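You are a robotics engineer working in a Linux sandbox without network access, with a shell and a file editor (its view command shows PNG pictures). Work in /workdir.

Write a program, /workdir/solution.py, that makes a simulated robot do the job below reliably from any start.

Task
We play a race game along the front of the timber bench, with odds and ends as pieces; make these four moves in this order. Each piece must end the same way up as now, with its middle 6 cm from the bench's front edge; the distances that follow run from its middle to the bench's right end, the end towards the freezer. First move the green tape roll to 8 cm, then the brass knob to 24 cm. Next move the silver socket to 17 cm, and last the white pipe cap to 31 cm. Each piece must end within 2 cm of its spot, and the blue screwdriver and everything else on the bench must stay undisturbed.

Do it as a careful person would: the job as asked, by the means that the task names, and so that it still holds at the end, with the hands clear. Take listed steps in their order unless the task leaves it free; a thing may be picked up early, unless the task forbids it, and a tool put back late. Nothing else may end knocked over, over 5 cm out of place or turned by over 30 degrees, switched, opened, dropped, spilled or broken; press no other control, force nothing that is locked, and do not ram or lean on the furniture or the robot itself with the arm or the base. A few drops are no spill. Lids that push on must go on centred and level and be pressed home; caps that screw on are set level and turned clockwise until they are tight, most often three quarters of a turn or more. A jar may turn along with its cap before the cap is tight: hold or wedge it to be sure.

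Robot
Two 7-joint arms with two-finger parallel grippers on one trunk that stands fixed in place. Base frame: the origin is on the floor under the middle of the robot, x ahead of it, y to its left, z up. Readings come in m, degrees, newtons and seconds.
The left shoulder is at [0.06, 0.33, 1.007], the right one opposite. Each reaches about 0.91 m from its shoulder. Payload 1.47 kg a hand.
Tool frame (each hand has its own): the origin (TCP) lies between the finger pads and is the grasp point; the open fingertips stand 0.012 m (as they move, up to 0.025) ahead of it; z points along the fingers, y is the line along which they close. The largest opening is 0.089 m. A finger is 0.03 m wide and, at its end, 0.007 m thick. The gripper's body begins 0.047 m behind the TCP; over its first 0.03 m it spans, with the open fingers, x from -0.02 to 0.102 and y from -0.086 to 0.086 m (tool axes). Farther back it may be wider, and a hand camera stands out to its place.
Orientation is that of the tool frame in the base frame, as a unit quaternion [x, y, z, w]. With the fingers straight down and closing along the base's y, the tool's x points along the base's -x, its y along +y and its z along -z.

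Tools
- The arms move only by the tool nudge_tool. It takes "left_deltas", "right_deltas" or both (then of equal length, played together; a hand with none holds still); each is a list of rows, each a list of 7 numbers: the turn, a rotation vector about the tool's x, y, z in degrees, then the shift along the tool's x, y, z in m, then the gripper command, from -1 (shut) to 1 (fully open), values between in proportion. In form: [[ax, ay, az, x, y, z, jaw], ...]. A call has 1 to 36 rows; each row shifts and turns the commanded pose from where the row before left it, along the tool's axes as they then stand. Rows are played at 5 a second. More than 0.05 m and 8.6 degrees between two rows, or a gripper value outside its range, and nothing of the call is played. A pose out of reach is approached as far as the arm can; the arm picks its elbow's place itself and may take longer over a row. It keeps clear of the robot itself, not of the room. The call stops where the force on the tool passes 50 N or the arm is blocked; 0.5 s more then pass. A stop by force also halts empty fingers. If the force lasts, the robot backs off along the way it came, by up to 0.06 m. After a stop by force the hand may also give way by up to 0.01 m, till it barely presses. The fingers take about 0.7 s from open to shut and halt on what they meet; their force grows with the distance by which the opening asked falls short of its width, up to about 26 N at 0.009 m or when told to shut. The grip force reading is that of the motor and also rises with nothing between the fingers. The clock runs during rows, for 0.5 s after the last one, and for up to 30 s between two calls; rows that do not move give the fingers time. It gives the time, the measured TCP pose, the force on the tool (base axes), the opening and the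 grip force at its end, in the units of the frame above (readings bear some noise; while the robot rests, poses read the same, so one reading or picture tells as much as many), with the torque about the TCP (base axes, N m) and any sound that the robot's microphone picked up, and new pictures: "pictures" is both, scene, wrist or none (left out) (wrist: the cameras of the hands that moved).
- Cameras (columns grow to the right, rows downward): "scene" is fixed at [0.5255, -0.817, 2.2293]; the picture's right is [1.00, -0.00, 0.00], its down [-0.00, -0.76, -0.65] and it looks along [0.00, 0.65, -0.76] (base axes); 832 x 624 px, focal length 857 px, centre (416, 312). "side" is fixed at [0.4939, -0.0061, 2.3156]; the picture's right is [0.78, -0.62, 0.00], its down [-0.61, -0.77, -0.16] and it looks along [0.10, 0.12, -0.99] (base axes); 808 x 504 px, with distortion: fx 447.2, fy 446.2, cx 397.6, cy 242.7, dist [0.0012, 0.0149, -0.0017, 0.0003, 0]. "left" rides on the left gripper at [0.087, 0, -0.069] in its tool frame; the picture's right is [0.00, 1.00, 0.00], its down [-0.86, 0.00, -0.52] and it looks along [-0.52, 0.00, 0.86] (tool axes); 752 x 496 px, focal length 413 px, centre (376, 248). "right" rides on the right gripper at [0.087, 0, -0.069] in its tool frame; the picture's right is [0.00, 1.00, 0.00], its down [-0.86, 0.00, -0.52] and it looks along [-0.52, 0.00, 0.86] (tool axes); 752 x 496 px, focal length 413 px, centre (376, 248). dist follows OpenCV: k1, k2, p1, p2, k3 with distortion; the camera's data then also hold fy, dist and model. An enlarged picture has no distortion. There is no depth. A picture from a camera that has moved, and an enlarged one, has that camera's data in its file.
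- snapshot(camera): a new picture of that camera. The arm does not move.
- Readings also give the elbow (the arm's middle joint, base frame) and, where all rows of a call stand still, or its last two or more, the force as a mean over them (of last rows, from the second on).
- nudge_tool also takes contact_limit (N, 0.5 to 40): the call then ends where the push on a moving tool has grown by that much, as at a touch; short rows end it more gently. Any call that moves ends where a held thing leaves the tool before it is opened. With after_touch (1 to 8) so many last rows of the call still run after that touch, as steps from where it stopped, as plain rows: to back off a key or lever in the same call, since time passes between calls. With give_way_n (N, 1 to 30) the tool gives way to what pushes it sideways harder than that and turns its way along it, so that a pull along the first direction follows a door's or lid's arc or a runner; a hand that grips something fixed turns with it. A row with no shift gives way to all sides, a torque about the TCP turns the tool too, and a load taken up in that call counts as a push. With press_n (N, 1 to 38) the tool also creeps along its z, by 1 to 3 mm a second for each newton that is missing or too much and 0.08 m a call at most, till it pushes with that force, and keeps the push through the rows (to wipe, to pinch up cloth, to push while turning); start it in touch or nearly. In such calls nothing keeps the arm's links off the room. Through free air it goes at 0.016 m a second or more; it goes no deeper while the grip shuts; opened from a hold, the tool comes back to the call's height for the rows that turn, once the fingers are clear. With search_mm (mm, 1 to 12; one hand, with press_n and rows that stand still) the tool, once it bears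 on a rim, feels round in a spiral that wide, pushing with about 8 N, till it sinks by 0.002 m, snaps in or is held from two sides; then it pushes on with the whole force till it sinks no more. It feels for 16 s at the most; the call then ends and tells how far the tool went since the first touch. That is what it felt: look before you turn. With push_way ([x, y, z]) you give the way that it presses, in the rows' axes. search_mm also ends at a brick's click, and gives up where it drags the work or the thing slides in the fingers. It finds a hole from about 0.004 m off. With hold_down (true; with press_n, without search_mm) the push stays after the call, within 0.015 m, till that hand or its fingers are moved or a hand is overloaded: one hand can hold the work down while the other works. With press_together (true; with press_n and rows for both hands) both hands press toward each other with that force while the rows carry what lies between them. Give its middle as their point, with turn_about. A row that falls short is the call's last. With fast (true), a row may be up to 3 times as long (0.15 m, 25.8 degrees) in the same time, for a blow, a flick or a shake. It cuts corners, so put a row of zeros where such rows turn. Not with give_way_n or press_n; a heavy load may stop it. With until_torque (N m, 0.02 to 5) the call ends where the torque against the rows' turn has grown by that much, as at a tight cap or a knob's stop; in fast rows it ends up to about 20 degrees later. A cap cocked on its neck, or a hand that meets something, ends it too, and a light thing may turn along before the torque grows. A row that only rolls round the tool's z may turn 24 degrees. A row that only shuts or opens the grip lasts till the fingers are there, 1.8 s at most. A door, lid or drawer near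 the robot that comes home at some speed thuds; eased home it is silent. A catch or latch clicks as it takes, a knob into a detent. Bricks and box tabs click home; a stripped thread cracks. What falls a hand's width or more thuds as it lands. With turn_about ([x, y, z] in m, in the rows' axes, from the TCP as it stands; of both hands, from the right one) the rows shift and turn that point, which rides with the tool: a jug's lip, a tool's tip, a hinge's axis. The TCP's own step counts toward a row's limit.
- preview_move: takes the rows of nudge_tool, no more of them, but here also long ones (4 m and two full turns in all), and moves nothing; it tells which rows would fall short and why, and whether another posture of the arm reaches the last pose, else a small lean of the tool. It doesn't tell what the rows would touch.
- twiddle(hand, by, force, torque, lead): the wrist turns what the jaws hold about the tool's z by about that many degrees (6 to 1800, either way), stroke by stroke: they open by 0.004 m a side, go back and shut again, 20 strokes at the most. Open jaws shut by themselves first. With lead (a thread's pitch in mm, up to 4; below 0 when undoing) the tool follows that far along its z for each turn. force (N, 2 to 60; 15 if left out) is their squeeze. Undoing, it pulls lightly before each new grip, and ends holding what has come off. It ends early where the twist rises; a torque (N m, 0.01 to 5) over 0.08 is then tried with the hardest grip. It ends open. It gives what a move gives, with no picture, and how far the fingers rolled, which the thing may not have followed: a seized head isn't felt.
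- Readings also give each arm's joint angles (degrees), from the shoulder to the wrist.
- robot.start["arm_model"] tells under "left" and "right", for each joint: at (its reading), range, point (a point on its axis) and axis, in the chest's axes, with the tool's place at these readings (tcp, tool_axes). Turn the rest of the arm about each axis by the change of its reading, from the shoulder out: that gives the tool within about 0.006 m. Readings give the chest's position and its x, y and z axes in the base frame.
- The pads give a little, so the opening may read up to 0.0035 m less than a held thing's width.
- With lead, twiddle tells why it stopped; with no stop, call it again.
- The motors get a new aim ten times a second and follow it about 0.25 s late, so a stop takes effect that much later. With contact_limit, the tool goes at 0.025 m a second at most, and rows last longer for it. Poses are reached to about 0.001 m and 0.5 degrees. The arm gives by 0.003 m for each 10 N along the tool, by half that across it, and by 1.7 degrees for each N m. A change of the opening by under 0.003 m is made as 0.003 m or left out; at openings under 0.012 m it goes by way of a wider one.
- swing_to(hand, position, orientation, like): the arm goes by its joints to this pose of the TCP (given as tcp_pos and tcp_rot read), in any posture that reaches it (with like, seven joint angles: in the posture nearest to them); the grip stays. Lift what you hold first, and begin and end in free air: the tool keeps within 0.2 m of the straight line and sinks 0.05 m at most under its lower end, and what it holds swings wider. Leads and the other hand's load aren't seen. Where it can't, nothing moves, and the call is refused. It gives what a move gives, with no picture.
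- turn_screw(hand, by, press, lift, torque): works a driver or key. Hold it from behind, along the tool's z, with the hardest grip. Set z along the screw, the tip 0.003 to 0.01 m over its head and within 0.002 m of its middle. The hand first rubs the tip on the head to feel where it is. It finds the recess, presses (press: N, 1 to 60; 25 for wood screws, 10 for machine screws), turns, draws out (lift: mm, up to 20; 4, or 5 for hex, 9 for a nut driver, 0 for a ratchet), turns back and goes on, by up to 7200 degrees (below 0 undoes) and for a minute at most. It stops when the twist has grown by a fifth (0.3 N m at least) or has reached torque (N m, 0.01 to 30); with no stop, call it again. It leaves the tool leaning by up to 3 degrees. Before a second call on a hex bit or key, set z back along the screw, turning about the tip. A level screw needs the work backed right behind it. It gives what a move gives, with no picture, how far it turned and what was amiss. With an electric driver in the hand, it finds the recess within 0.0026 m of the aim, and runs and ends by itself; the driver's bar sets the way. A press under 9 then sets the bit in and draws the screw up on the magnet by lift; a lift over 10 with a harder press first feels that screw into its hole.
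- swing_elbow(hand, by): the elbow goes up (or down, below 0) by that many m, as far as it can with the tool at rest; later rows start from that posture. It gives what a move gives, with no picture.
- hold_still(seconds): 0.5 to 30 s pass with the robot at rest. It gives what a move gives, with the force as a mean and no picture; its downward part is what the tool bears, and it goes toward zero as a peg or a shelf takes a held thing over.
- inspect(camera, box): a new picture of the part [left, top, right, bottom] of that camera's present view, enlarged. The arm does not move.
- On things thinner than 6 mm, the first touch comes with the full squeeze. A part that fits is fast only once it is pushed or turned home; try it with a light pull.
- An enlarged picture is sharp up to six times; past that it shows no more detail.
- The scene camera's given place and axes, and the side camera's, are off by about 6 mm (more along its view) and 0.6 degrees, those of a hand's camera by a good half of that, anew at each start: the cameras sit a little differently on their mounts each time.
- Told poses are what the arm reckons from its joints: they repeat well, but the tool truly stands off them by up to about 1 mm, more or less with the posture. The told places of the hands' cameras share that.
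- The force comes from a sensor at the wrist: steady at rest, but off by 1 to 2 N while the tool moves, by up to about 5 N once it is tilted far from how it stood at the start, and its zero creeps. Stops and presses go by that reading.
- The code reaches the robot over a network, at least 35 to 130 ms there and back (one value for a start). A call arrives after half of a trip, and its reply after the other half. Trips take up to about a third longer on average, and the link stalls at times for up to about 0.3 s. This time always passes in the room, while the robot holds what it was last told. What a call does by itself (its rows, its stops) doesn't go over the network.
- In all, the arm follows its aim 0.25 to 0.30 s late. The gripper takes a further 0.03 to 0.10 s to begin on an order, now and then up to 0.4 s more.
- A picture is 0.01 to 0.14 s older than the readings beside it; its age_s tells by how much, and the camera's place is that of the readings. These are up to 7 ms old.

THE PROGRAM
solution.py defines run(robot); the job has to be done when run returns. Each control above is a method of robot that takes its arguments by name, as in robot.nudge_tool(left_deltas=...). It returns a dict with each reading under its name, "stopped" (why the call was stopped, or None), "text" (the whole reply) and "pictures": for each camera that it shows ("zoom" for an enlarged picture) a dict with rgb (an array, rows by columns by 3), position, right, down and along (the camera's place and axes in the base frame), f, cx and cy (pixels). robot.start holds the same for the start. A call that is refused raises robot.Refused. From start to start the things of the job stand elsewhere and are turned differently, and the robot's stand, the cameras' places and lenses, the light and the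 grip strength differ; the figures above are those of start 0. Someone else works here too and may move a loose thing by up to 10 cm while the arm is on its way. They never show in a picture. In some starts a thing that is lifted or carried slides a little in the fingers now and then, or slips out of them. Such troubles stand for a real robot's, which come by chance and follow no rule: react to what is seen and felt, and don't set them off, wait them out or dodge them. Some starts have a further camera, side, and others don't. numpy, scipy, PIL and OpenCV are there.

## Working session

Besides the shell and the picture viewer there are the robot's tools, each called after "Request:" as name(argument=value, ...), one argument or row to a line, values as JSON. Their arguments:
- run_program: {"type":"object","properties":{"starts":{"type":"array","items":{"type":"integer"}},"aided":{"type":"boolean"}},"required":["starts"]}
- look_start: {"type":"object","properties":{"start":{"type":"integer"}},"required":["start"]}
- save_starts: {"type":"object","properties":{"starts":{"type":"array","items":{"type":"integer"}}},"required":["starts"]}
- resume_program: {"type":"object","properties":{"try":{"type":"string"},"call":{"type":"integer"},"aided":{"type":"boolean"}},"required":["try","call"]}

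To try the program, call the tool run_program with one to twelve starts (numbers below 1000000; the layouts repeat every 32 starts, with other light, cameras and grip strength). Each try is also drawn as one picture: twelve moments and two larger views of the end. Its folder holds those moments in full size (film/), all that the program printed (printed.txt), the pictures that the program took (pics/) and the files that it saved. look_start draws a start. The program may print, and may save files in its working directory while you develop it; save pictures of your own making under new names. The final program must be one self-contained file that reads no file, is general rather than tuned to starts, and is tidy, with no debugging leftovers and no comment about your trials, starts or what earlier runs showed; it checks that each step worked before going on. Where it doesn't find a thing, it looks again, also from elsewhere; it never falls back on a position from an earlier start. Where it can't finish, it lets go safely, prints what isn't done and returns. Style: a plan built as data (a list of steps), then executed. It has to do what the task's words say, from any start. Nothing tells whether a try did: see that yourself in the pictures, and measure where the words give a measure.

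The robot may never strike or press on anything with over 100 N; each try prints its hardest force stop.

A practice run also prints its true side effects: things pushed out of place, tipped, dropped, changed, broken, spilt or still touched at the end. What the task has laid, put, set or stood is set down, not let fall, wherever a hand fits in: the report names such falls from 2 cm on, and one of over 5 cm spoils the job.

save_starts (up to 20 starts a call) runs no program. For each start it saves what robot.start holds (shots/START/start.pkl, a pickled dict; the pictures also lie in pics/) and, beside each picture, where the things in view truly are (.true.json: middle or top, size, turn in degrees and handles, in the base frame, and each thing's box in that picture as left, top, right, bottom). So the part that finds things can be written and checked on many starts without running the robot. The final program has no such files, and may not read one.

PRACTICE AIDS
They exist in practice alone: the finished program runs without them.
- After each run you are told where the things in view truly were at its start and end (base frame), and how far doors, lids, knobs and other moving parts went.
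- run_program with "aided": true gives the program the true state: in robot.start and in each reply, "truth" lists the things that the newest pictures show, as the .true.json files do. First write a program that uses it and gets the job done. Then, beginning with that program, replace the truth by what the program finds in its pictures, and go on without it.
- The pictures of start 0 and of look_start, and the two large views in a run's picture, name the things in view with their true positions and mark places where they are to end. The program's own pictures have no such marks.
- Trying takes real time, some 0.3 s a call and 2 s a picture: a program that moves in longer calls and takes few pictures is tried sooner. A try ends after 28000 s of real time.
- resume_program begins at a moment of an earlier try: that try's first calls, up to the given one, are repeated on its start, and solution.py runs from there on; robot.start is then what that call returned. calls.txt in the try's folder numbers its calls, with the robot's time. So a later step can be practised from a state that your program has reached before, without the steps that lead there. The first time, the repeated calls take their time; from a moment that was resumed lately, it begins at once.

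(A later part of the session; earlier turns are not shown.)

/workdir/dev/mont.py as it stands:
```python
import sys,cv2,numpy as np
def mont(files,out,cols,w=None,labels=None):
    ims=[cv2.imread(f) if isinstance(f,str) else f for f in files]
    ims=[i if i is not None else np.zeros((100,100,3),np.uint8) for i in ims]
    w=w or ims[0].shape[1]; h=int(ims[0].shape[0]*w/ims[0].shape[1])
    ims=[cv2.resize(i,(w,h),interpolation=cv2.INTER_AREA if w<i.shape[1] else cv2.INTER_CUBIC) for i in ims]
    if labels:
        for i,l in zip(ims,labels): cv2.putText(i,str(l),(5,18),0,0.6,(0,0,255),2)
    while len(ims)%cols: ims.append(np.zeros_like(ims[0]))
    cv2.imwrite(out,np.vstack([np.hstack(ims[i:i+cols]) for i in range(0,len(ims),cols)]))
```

View /workdir/viz/a.png

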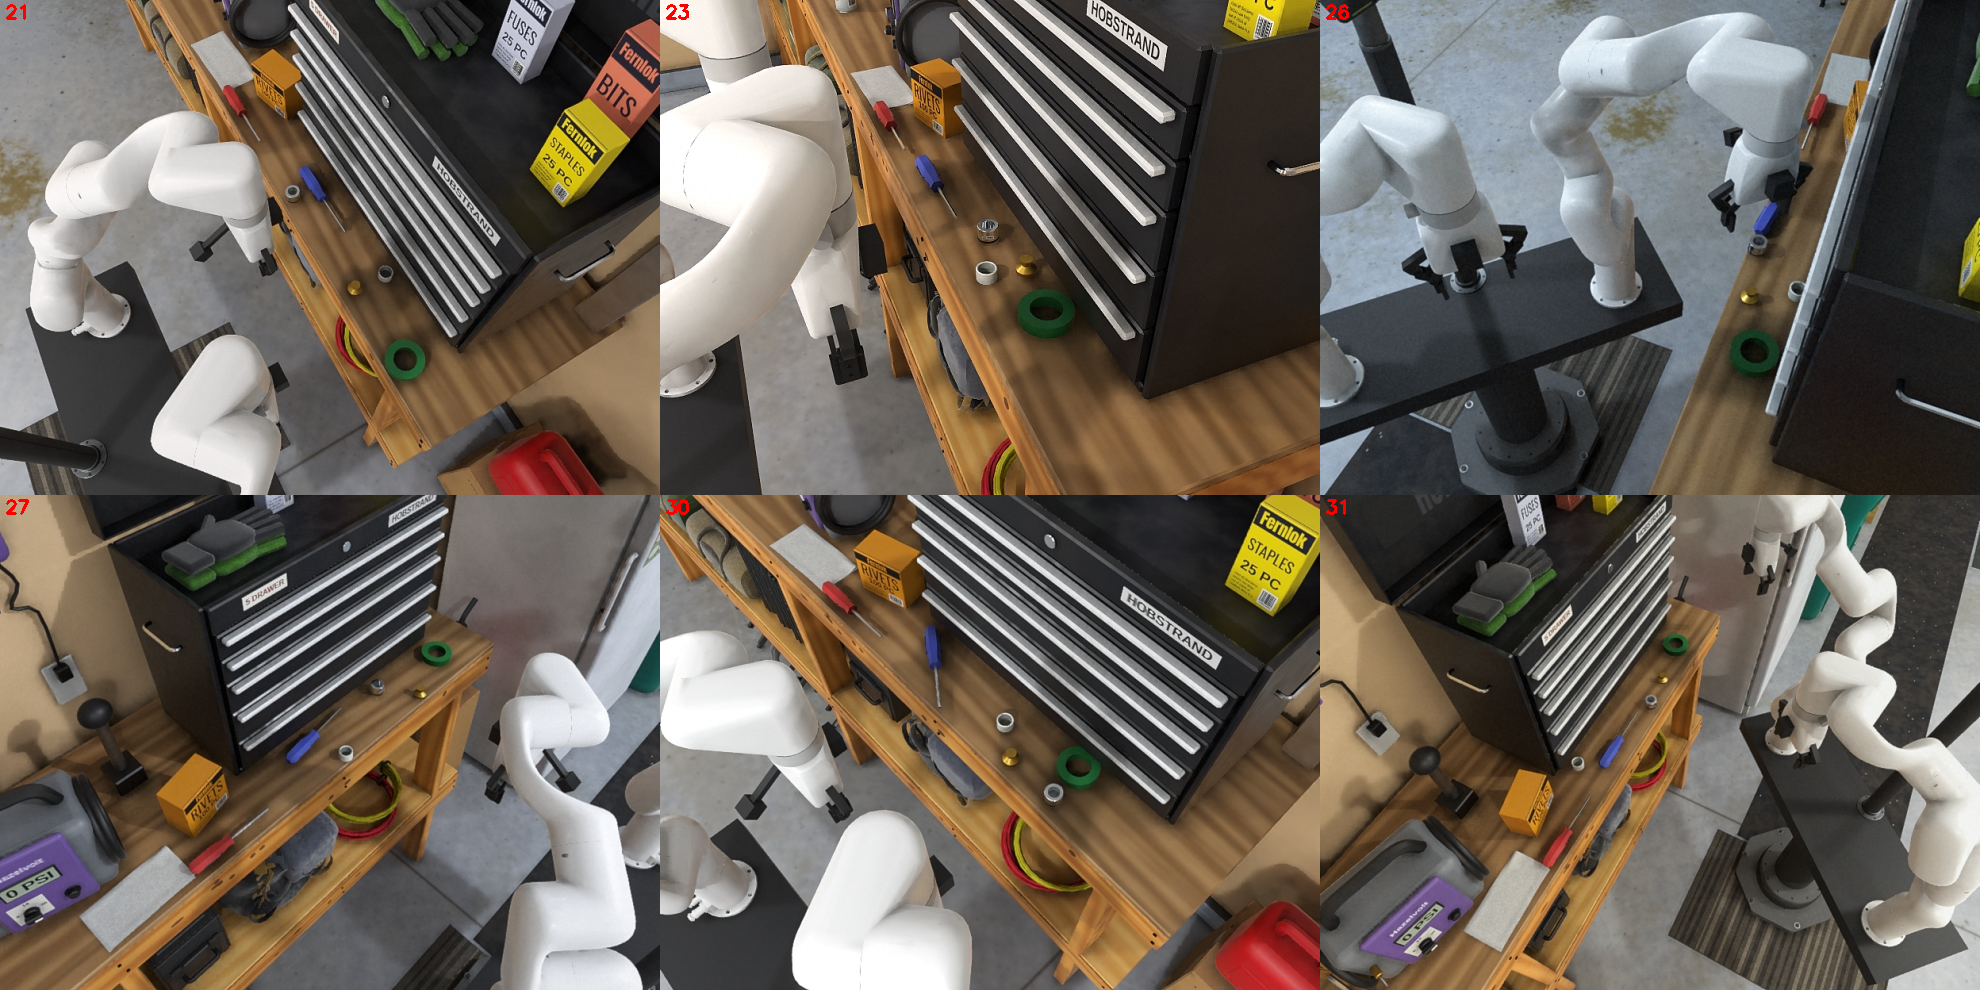

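View /workdir/viz/b.png

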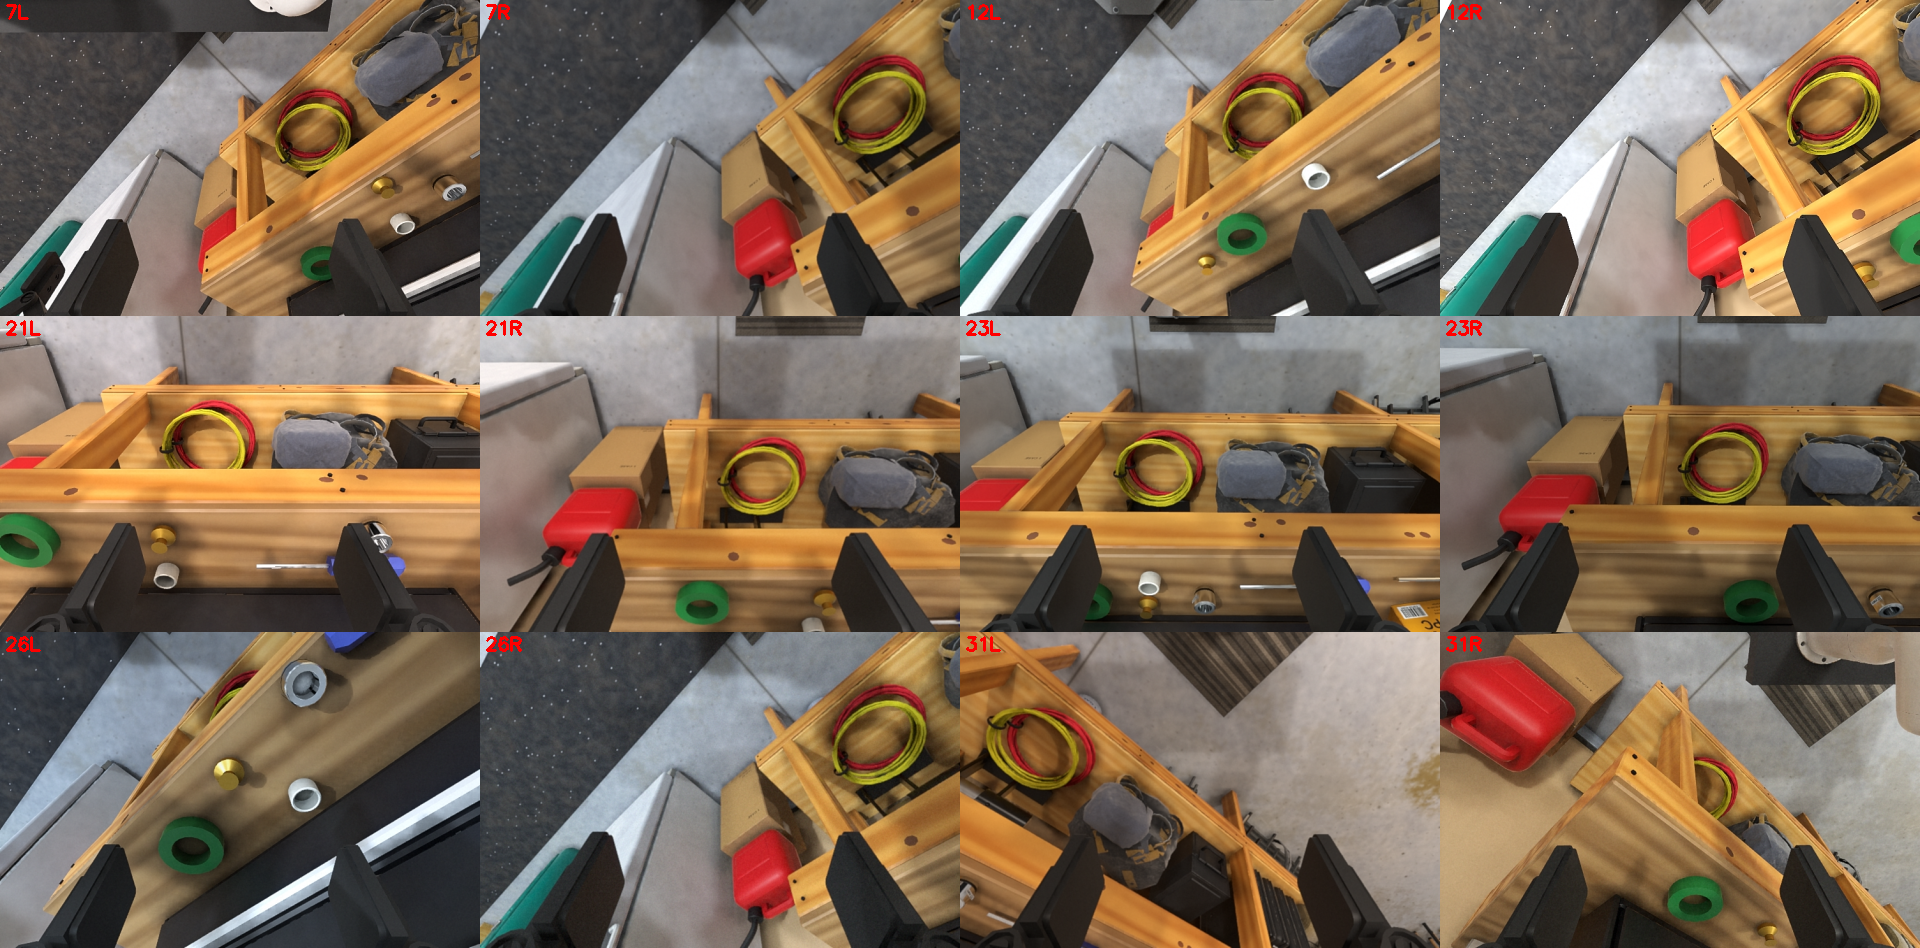

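```bash
cd /workdir; cat > solution.py <<'E'
import numpy as np, pickle
from scipy.spatial.transform import Rotation as Rot
def pose(r,h): return np.array(r[h+'_tcp_pos']), Rot.from_quat(r[h+'_tcp_rot'])
def run(robot):
    r=robot.start
    def sw(h,p,z,x):
        z=np.array(z,float);z/=np.linalg.norm(z);x=np.array(x,float);x-=z*(x@z);x/=np.linalg.norm(x)
        R=np.c_[x,np.cross(z,x),z]
        try:
            r=robot.swing_to(hand=h,position=list(p),orientation=list(Rot.from_matrix(R).as_quat()))
            print(r['text']); return r
        except robot.Refused as e: print('refused',e)
    # the right hand straight down, the left camera looks at it from the side
    sw('right',[0.35,-0.25,1.25],[0,0,-1],[-1,0,0])
    a=np.radians(31.2)
    sw('left',[0.35,0.08,1.33],[0,-np.cos(a),-np.sin(a)],[0,np.sin(a),-np.cos(a)])
    robot.snapshot(camera='left')
    sw('left',[0.35,0.08,1.33],[0,-np.cos(a),np.sin(a)*-1],[0,-np.sin(a),np.cos(a)])
    r=robot.snapshot(camera='left');print(r['text'])
    robot.snapshot(camera='scene')
E
```

```text
(no output)
```

Request:
run_program(
  starts=[4],
)

```text
start 4: the program ran to its end; ended at 12 s after 6 calls; force stops 0; side effects: none; picture: runs/004_start4/film.png
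truly, at the start (base frame, m): tape roll middle [0.672, -0.05, 1.08], turned -177.0 degrees; cabinet knob middle [0.682, 0.035, 1.083], turned -180.0 degrees; socket middle [0.733, 0.181, 1.085], turned 61.0 degrees; pipe cap middle [0.736, 0.27, 1.081], turned 167.0 degrees; screwdriver middle [0.68, 0.246, 1.085], turned -90.0 degrees
truly, at the end (base frame, m): tape roll middle [0.672, -0.05, 1.08], turned -177.0 degrees; cabinet knob middle [0.682, 0.035, 1.083], turned -180.0 degrees; socket middle [0.733, 0.181, 1.085], turned 61.0 degrees; pipe cap middle [0.736, 0.27, 1.081], turned 167.0 degrees; screwdriver middle [0.68, 0.246, 1.085], turned -90.0 degrees
clock: 1.8
left_tcp_pos: [0.3012, 0.1091, 1.2557]
left_tcp_rot: [0.001, 1.0, 0.0, 0.0]
left_ft_force: [0.0, 0.2, -0.1]
left_torque: [-0.03, 0.0, -0.01]
left_finger_gap: 0.0888
left_gripper_force: 0.0
left_joint angles: [43.2, -17.3, -0.5, 85.3, -0.1, 112.1, -137.4]
left_elbow: [0.033, 0.356, 1.3019]
right_tcp_pos: [0.3502, -0.2489, 1.2498]
right_tcp_rot: [0.0, 1.0, -0.001, -0.001]
right_ft_force: [0.0, -0.3, 0.2]
right_torque: [0.04, -0.01, 0.01]
right_finger_gap: 0.0888
right_gripper_force: 0.0
right_joint angles: [68.5, -29.0, -30.1, 90.0, -15.6, 114.9, -145.1]
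right_elbow: [0.0471, -0.4351, 1.2851]
chest position: [-0.0001, 0.0001, 1.0068]
chest axes: [[1.0, 0.0, 0.0], [0.0, 1.0, 0.0], [0.0, 0.0, 1.0]]
clock: 7.3
left_tcp_pos: [0.3495, 0.0796, 1.3297]
left_tcp_rot: [0.618, 0.615, -0.346, 0.347]
left_ft_force: [0.4, 1.0, 0.0]
left_torque: [-0.08, 0.01, -0.05]
left_finger_gap: 0.0888
left_gripper_force: 0.1
left_joint angles: [-15.3, -30.4, 12.5, 105.3, 66.5, 99.8, 100.8]
left_elbow: [-0.037, 0.2921, 1.2859]
right_tcp_pos: [0.3502, -0.249, 1.2498]
right_tcp_rot: [0.0, 1.0, -0.001, 0.0]
right_ft_force: [0.1, 0.3, 0.4]
right_torque: [-0.05, 0.01, 0.01]
right_finger_gap: 0.0888
right_gripper_force: 0.1
right_joint angles: [68.5, -29.0, -30.1, 90.0, -15.6, 114.9, -145.1]
right_elbow: [0.0471, -0.4351, 1.2851]
chest position: [-0.0001, 0.0001, 1.0068]
chest axes: [[1.0, 0.0, 0.0], [0.0, 1.0, 0.0], [0.0, 0.0, 1.0]]
clock: 11.6
left_tcp_pos: [0.3497, 0.0802, 1.3302]
left_tcp_rot: [0.617, -0.615, 0.348, 0.348]
left_ft_force: [0.1, 1.0, 0.0]
left_torque: [-0.07, -0.01, -0.02]
left_finger_gap: 0.0888
left_gripper_force: 0.0
left_joint angles: [16.6, -29.7, -5.1, 106.8, 54.5, 87.0, -73.0]
left_elbow: [-0.0341, 0.3629, 1.2869]
right_tcp_pos: [0.3501, -0.249, 1.2498]
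right_tcp_rot: [0.0, 1.0, -0.001, 0.0]
right_ft_force: [-0.3, -0.1, 0.2]
right_torque: [0.02, -0.03, 0.0]
right_finger_gap: 0.0888
right_gripper_force: 0.1
right_joint angles: [68.5, -29.0, -30.1, 90.0, -15.6, 114.9, -145.1]
right_elbow: [0.0471, -0.4351, 1.2851]
chest position: [-0.0001, 0.0001, 1.0068]
chest axes: [[1.0, 0.0, 0.0], [0.0, 1.0, 0.0], [0.0, 0.0, 1.0]]
taken
```

```bash
cd /workdir; ls -R runs/004_start4; cat runs/004_start4/calls.txt; cd dev; python3 -c "
from mont import *
import glob
f=sorted(glob.glob('../runs/004_start4/pics/*.png'));print(f)
mont([x for x in f if '000' not in x.split('/')[-1]],'../viz/a.png',2,w=900)
"
```

```text
runs/004_start4:
calls.txt
film
film.png
pics
printed.txt
solution.py

runs/004_start4/film:
00_0s.png
01_0s.png
02_7s.png
03_7s.png
04_7s.png
05_7s.png
06_12s.png
07_12s.png
08_12s.png
09_12s.png
10_12s.png
11_12s.png

runs/004_start4/pics:
000_left.json
000_left.png
000_right.json
000_right.png
000_scene.json
000_scene.png
000_side.json
000_side.png
004_left.json
004_left.png
006_left.json
006_left.png
007_scene.json
007_scene.png
1 1.8 s swing_to
2 7.3 s swing_to
3 7.4 s snapshot
4 11.6 s swing_to
5 11.7 s snapshot
6 11.7 s snapshot
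['../runs/004_start4/pics/000_left.png', '../runs/004_start4/pics/000_right.png', '../runs/004_start4/pics/000_scene.png', '../runs/004_start4/pics/000_side.png', '../runs/004_start4/pics/004_left.png', '../runs/004_start4/pics/006_left.png', '../runs/004_start4/pics/007_scene.png']
```

View /workdir/viz/a.png

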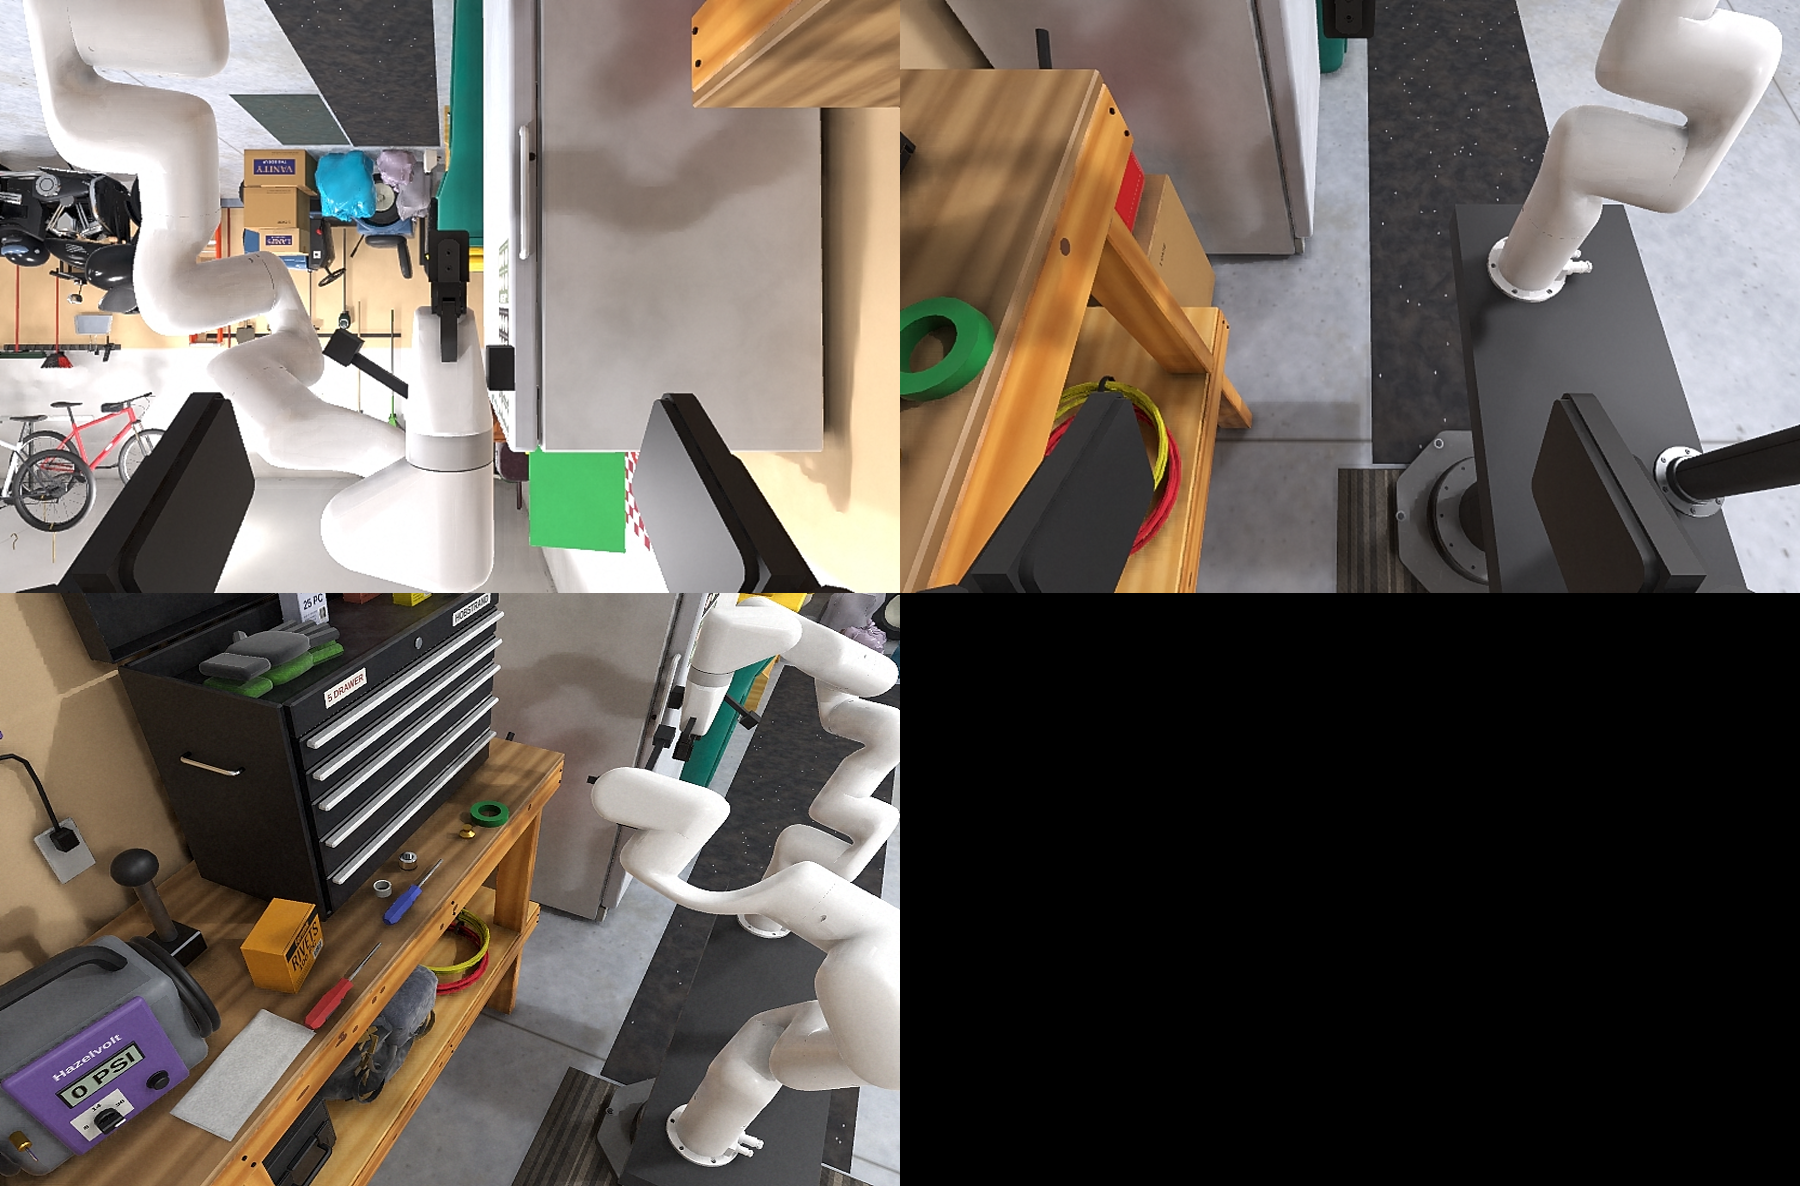

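```bash
cd /workdir/dev; cat > util.py <<'E'
import json,cv2,numpy as np,glob,pickle
def loadpic(f):
    c=json.load(open(f.replace('.png','.json')))
    for k in ('position','right','down','along'): c[k]=np.array(c[k],float)
    c['rgb']=cv2.imread(f)[:,:,::-1].copy()
    return c
def proj(c,P):
    d=np.asarray(P,float)-c['position']
    z=d@c['along']
    return np.stack([c['cx']+c['f']*(d@c['right'])/z,c['cy']+c.get('fy',c['f'])*(d@c['down'])/z],-1)
def rect(c,o,a,b,ra,rb,res=0.0005,grid=0.01):
    A=np.arange(ra[0],ra[1],res);B=np.arange(rb[0],rb[1],res)
    P=np.array(o)+A[None,:,None]*np.array(a)+B[:,None,None]*np.array(b)
    uv=(proj(c,P)-0.5).astype(np.float32)
    im=cv2.remap(c['rgb'][:,:,::-1].copy(),uv[...,0],uv[...,1],cv2.INTER_CUBIC)
    if grid:
        ov=im.copy()
        for k in range(int(np.ceil(ra[0]/grid)),int(ra[1]/grid)+1):
            x=int(round((k*grid-ra[0])/res));cv2.line(ov,(x,0),(x,9999),(0,0,255) if k%5==0 else (255,200,0),1)
            if k%5==0: cv2.putText(im,f'{k*grid:.2f}',(x+2,12),0,0.45,(0,0,255),1);cv2.putText(ov,f'{k*grid:.2f}',(x+2,12),0,0.45,(0,0,255),1)
        for k in range(int(np.ceil(rb[0]/grid)),int(rb[1]/grid)+1):
            y=int(round((k*grid-rb[0])/res));cv2.line(ov,(0,y),(9999,y),(0,0,255) if k%5==0 else (255,200,0),1)
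            if k%5==0: cv2.putText(im,f'{k*grid:.2f}',(2,y-2),0,0.45,(0,0,255),1);cv2.putText(ov,f'{k*grid:.2f}',(2,y-2),0,0.45,(0,0,255),1)
        im=cv2.addWeighted(im,0.65,ov,0.35,0)
    return im
E
python3 -c "
from util import *
c=loadpic('../runs/004_start4/pics/004_left.png')
cv2.imwrite('../viz/a.png',rect(c,[0.3502,-0.249,1.2498],[-1,0,0],[0,0,-1],(-0.1,0.2),(-0.36,0.04),0.0004))
"
```

```text
(no output)
```

View /workdir/viz/a.png

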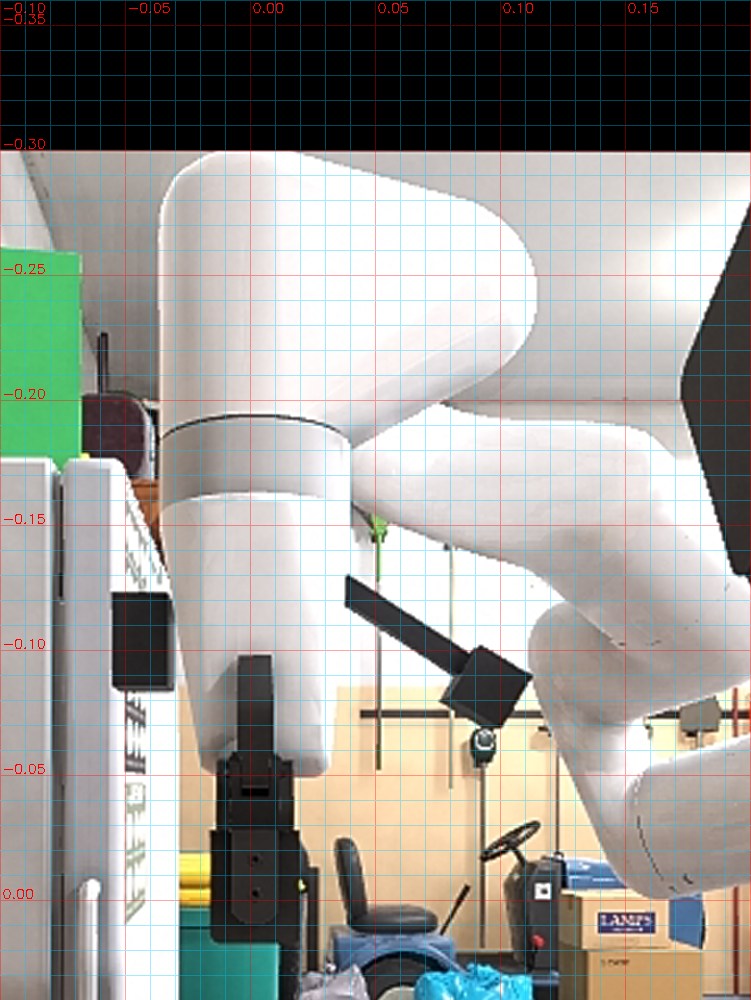

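```bash
cd /workdir; cat > solution.py <<'E'
import numpy as np, pickle
from scipy.spatial.transform import Rotation as Rot
def pose(r,h): return np.array(r[h+'_tcp_pos']), Rot.from_quat(r[h+'_tcp_rot'])
def ori(tilt,yaw):
    return Rot.from_euler('z',yaw,degrees=True)*Rot.from_euler('y',180-tilt,degrees=True)
def run(robot):
    S={'r':robot.start}
    def rows(h,p,R,jaw):
        p0,R0=pose(S['r'],h); rv=(R0.inv()*R).as_rotvec(degrees=True); d=np.array(p)-p0
        n=max(1,int(np.ceil(max(np.linalg.norm(d)/0.04,np.linalg.norm(rv)/8))))
        out=[]
        for i in range(n):
            Ri=R0*Rot.from_rotvec(rv*i/n,degrees=True)
            out.append([*(rv/n),*Ri.inv().apply(d/n),jaw])
        return [[float(x) for x in o] for o in out]
    def mv(h,p,R,jaw=1,**k):
        rw=rows(h,p,R,jaw)
        print(robot.preview_move(**{h+'_deltas':rw})['text'][:300])
        r=S['r']=robot.nudge_tool(**{h+'_deltas':rw},**k)
        q,Q=pose(r,h); print(h,'err',np.round(q-p,4),np.round((Q.inv()*R).as_rotvec(degrees=True),2),r['stopped'],r[h+'_joint angles'],r[h+'_elbow'],r['clock'])
        return r
    r=mv('right',[0.52,-0.25,1.30],ori(0,0),pictures='wrist'); print(r['text']); print(r.keys())
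    mv('left',[0.56,0.2,1.25],ori(0,0),pictures='wrist')
    mv('left',[0.60,0.06,1.16],ori(0,0),pictures='wrist')
    r=robot.inspect(camera='left',box=[330,100,530,232]); print(r['text'], {k:v for k,v in r['pictures']['zoom'].items() if k!='rgb'})
    mv('left',[0.58,0.09,1.13],ori(25,0),pictures='wrist')
    mv('left',[0.60,0.35,1.16],ori(25,0),pictures='wrist')
    mv('left',[0.50,0.35,1.30],ori(0,0),pictures='wrist')
    mv('right',[0.62,-0.30,1.22],ori(25,60),pictures='wrist')
    mv('right',[0.66,-0.30,1.22],ori(35,80),pictures='wrist')
    mv('right',[0.50,-0.30,1.30],ori(10,-45),pictures='wrist')
E
```

```text
(no output)
```

Request:
run_program(
  starts=[0],
  aided=true,
)

```text
start 0: the program ran to its end; ended at 20 s after 19 calls; force stops 0; side effects: none; picture: runs/005_start0/film.png
truly, at the start (base frame, m): tape roll middle [0.655, -0.098, 1.08], turned -96.0 degrees; cabinet knob middle [0.601, 0.09, 1.083], turned -65.0 degrees; socket middle [0.696, 0.01, 1.085], turned -60.0 degrees; pipe cap middle [0.684, 0.369, 1.081], turned 83.0 degrees; screwdriver middle [0.621, 0.249, 1.085], turned 88.0 degrees
truly, at the end (base frame, m): tape roll middle [0.655, -0.098, 1.08], turned -96.0 degrees; cabinet knob middle [0.601, 0.09, 1.083], turned -65.0 degrees; socket middle [0.696, 0.01, 1.085], turned -60.0 degrees; pipe cap middle [0.684, 0.369, 1.081], turned 83.0 degrees; screwdriver middle [0.621, 0.249, 1.085], turned 88.0 degrees; hardware pack middle [0.72, 0.55, 1.125], turned -76.0 degrees; screwdriver middle [0.61, 0.55, 1.085], turned -90.0 degrees; black chest third drawer middle [0.798, 0.11, 1.305], slid to 0.0 (shut 0.0, open 0.213); black chest second drawer middle [0.796, 0.11, 1.22], slid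 to 0.0 (shut 0.0, open 0.213); black chest fourth drawer middle [0.801, 0.11, 1.377], slid to 0.0 (shut 0.0, open 0.213); black chest top drawer middle [0.802, 0.11, 1.436], slid to 0.0 (shut 0.0, open 0.213); black chest bottom drawer middle [0.795, 0.11, 1.126], slid to 0.0 (shut 0.0, open 0.213); work glove middle [0.897, 0.27, 1.496], turned -90.0 degrees; work glove middle [0.898, 0.271, 1.523], turned -87.0 degrees
truly, parts that move: black chest second drawer slides from 0 (shut) to 213 (open) mm: 0 at the start, 0 to 0 on the way, 0 at the end; black chest third drawer slides from 0 (shut) to 213 (open) mm: 0 at the start, 0 to 0 on the way, 0 at the end; black chest bottom drawer slides from 0 (shut) to 213 (open) mm: 0 at the start, 0 to 0 on the way, 0 at the end; black chest fourth drawer slides from 0 (shut) to 213 (open) mm: 0 at the start, 0 to 0 on the way, 0 at the end; black chest top drawer slides from 0 (shut) to 213 (open) mm: 0 at the start, 0 to 0 on the way, 0 at the end
y 0.022 m and 0.0 degrees; no clear posture reaches the last pose from here; it does with the tool turned by [0.0, -15.0, 0.0] degrees about the base axes)
left err [-0.0215 -0.005   0.0037] [ 0. -0.  0.] None [21.3, 30.1, -17.4, 24.1, 10.8, 126.5, -167.4] [0.243, 0.2761, 1.2349] 4.9
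left hand would fall short: row 4, 5 (row 4: the arm is stretched; short by 0.035 m and 0.0 degrees; no clear posture reaches the last pose from here; it does with the tool turned by [-11.0, -11.0, 0.0] degrees about the base axes)
left err [-0.0259  0.0539  0.0365] [-0.11  0.34  0.11] None [25.9, 39.8, -14.2, 19.2, 10.6, 121.0, -159.5] [0.2699, 0.2428, 1.1991] 6.8
3.76 times; it has an f, cx and cy of its own {'position': array([0.4868, 0.1139, 1.265 ]), 'right': array([-1.0e-04,  1.0e+00, -3.1e-03]), 'down': array([0.8523, 0.0017, 0.5232]), 'along': array([ 0.5232, -0.0025, -0.8523]), 'f': 1553.5, 'cx': 173.1, 'cy': 556.1, 'age_s': 0.051}
every row is in reach
left err [-0.0004  0.0003  0.0001] [-0.16 -0.04 -0.2 ] None [50.7, 1.3, -22.2, 96.9, -12.7, 60.2, -147.4] [0.11, 0.3, 1.299] 8.8
every row is in reach
left err [-0.0008  0.0013  0.0003] [-0.11 -0.04  0.02] None [51.7, -10.5, -48.9, 101.4, -9.7, 60.7, -175.6] [0.0791, 0.3701, 1.301] 11.2
left hand would fall short: row 5 (row 5: the arm is stretched; short by 0.004 m and 1.0 degrees; no clear posture reaches the last pose from here; it does with the tool turned by [0.0, -15.0, 0.0] degrees about the base axes)
left err [ 0.0029 -0.0018 -0.0033] [0.   0.8  0.11] None [155.2, -27.9, -113.6, 26.3, -37.6, 134.4, -169.7] [0.2219, 0.3512, 1.2561] 13.3
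right hand would fall short: row 6, 7, 8, 9 (row 6: joint 7 at its end (1 is at the shoulder); short by 0.004 m and 2.0 degrees; another posture of the arm reaches the last pose)
right err [-0.0473  0.0224  0.0274] [ -4.76  -8.   -21.4 ] None [-32.1, 64.8, 144.9, 59.4, -87.7, 132.2, -175.2] [0.2849, -0.4361, 1.171] 15.7
right hand would fall short: row 1, 2, 3, 4, 5, 6 (row 1: joint 7 at its end (1 is at the shoulder); short by 0.016 m and 8.0 degrees; no clear posture reaches the last pose from here; it does with the tool turned by [-2.0, -12.0, -9.0] degrees about the base axes)
right err [-0.0873  0.0228  0.0273] [-15.47 -16.88 -39.16] None [-32.1, 64.6, 144.6, 59.2, -87.6, 132.2, -175.3] [0.285, -0.4349, 1.1721] 16.7
every row is in reach
right err [-0.0003 -0.0011  0.0002] [ 0.18 -0.01  0.14] None [-29.2, 44.8, 132.6, 46.8, -87.5, 145.2, -102.9] [0.2368, -0.385, 1.24] 19.9
```

```bash
cd /workdir; head -c 1800 runs/005_start0/printed.txt | tail -c 1100; cd dev; python3 -c "
from mont import *
import glob
f=sorted(glob.glob('../runs/005_start0/pics/*.png'));f=[x for x in f if '000' not in x.split('/')[-1]];print(f)
mont(f[:9],'../viz/a.png',3,w=660,labels=[x.split('/')[-1] for x in f])
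"
```

```text
88]
right_tcp_rot: [0.0, 1.0, 0.0, 0.001]
right_ft_force: [-0.2, 0.3, -0.4]
right_torque: [-0.03, -0.03, 0.0]
right_finger_gap: 0.0888
right_gripper_force: 0.1
right_joint angles: [20.0, 24.0, -22.4, 23.5, 12.4, 133.4, -172.0]
right_elbow: [0.2209, -0.293, 1.255]
right hand out of reach, approached as far as the arm can: row 7 (row 7: the arm is stretched; short by 0.034 m and 0.0 degrees)
right joints allow a turn about the tool's z of: [350.0, 0.0]
chest position: [-0.0001, 0.0001, 1.0069]
chest axes: [[1.0, 0.0, 0.0], [0.0, 1.0, 0.0], [0.0, 0.0, 1.0]]
dict_keys(['stopped', 'text', 'clock', 'left_tcp_pos', 'left_tcp_rot', 'left_ft_force', 'left_torque', 'left_finger_gap', 'left_gripper_force', 'left_joint angles', 'left_elbow', 'right_tcp_pos', 'right_tcp_rot', 'right_ft_force', 'right_torque', 'right_finger_gap', 'right_gripper_force', 'right_joint angles', 'right_elbow', 'right hand out of reach, approached as far as the arm can', "right joints allow a turn about the tool's z of", 'chest position', 'chest axes', 'truth', 'pictures'])
left hand would fall short: row 8 (row 8: the ['../runs/005_start0/pics/002_right.png', '../runs/005_start0/pics/004_left.png', '../runs/005_start0/pics/007_left.png', '../runs/005_start0/pics/008_zoom.png', '../runs/005_start0/pics/010_left.png', '../runs/005_start0/pics/012_left.png', '../runs/005_start0/pics/015_left.png', '../runs/005_start0/pics/017_right.png', '../runs/005_start0/pics/019_right.png', '../runs/005_start0/pics/022_right.png']
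```

View /workdir/viz/a.png

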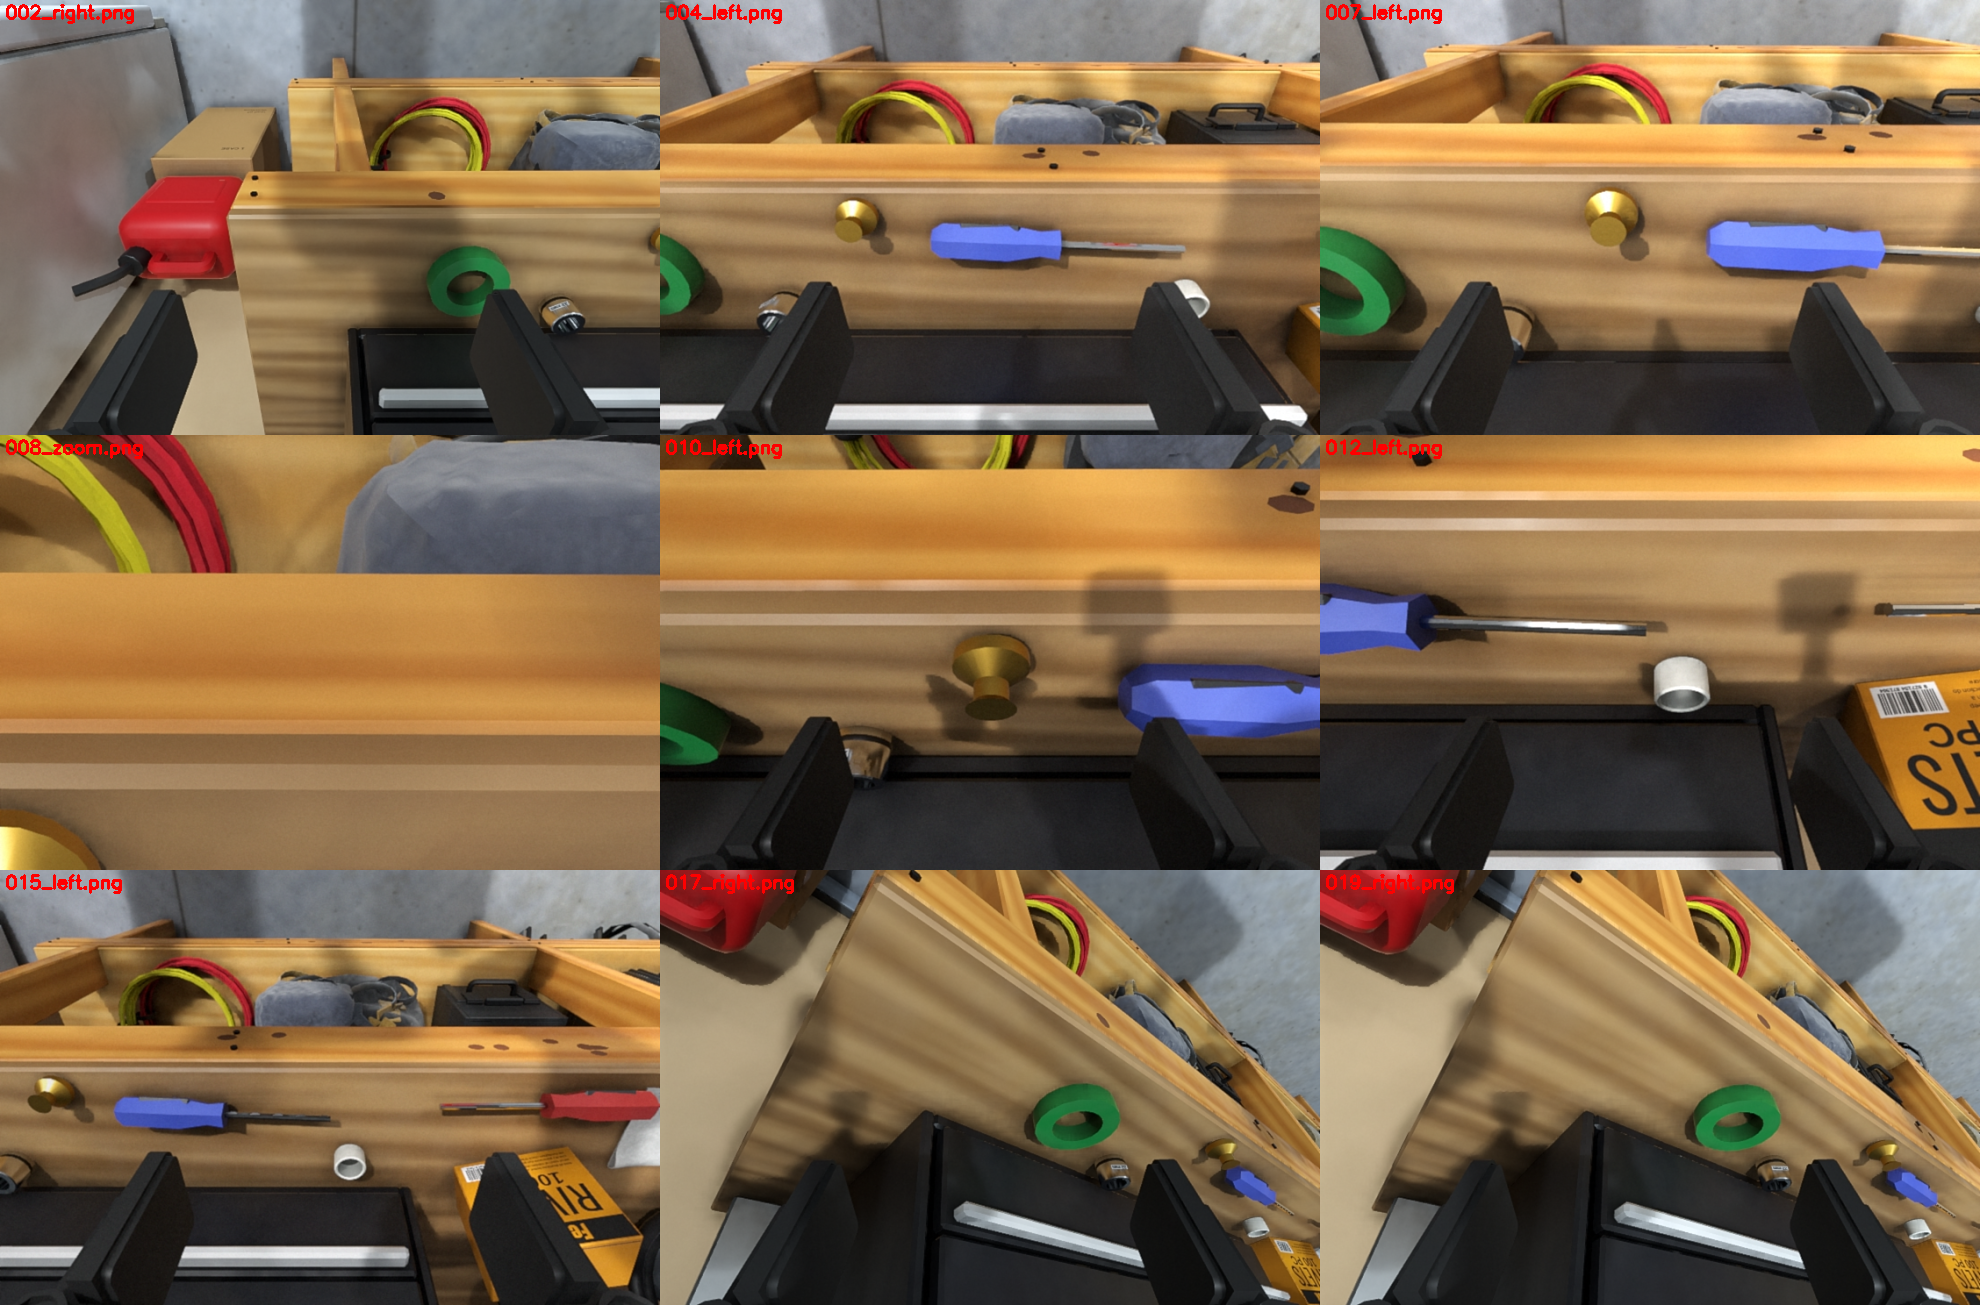

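```bash
cd /workdir/dev; python3 -c "
from util import *
ims=[]
for f in ['002_right','017_right','004_left','015_left']:
    c=loadpic(f'../runs/005_start0/pics/{f}.png')
    ims.append(rect(c,[0.58,-0.34,1.07],[0,1,0],[1,0,0],(-0.06,0.99),(-0.05,0.19),0.0006))
cv2.imwrite('../viz/a.png',np.vstack(ims))
"
```

```text
(no output)
```

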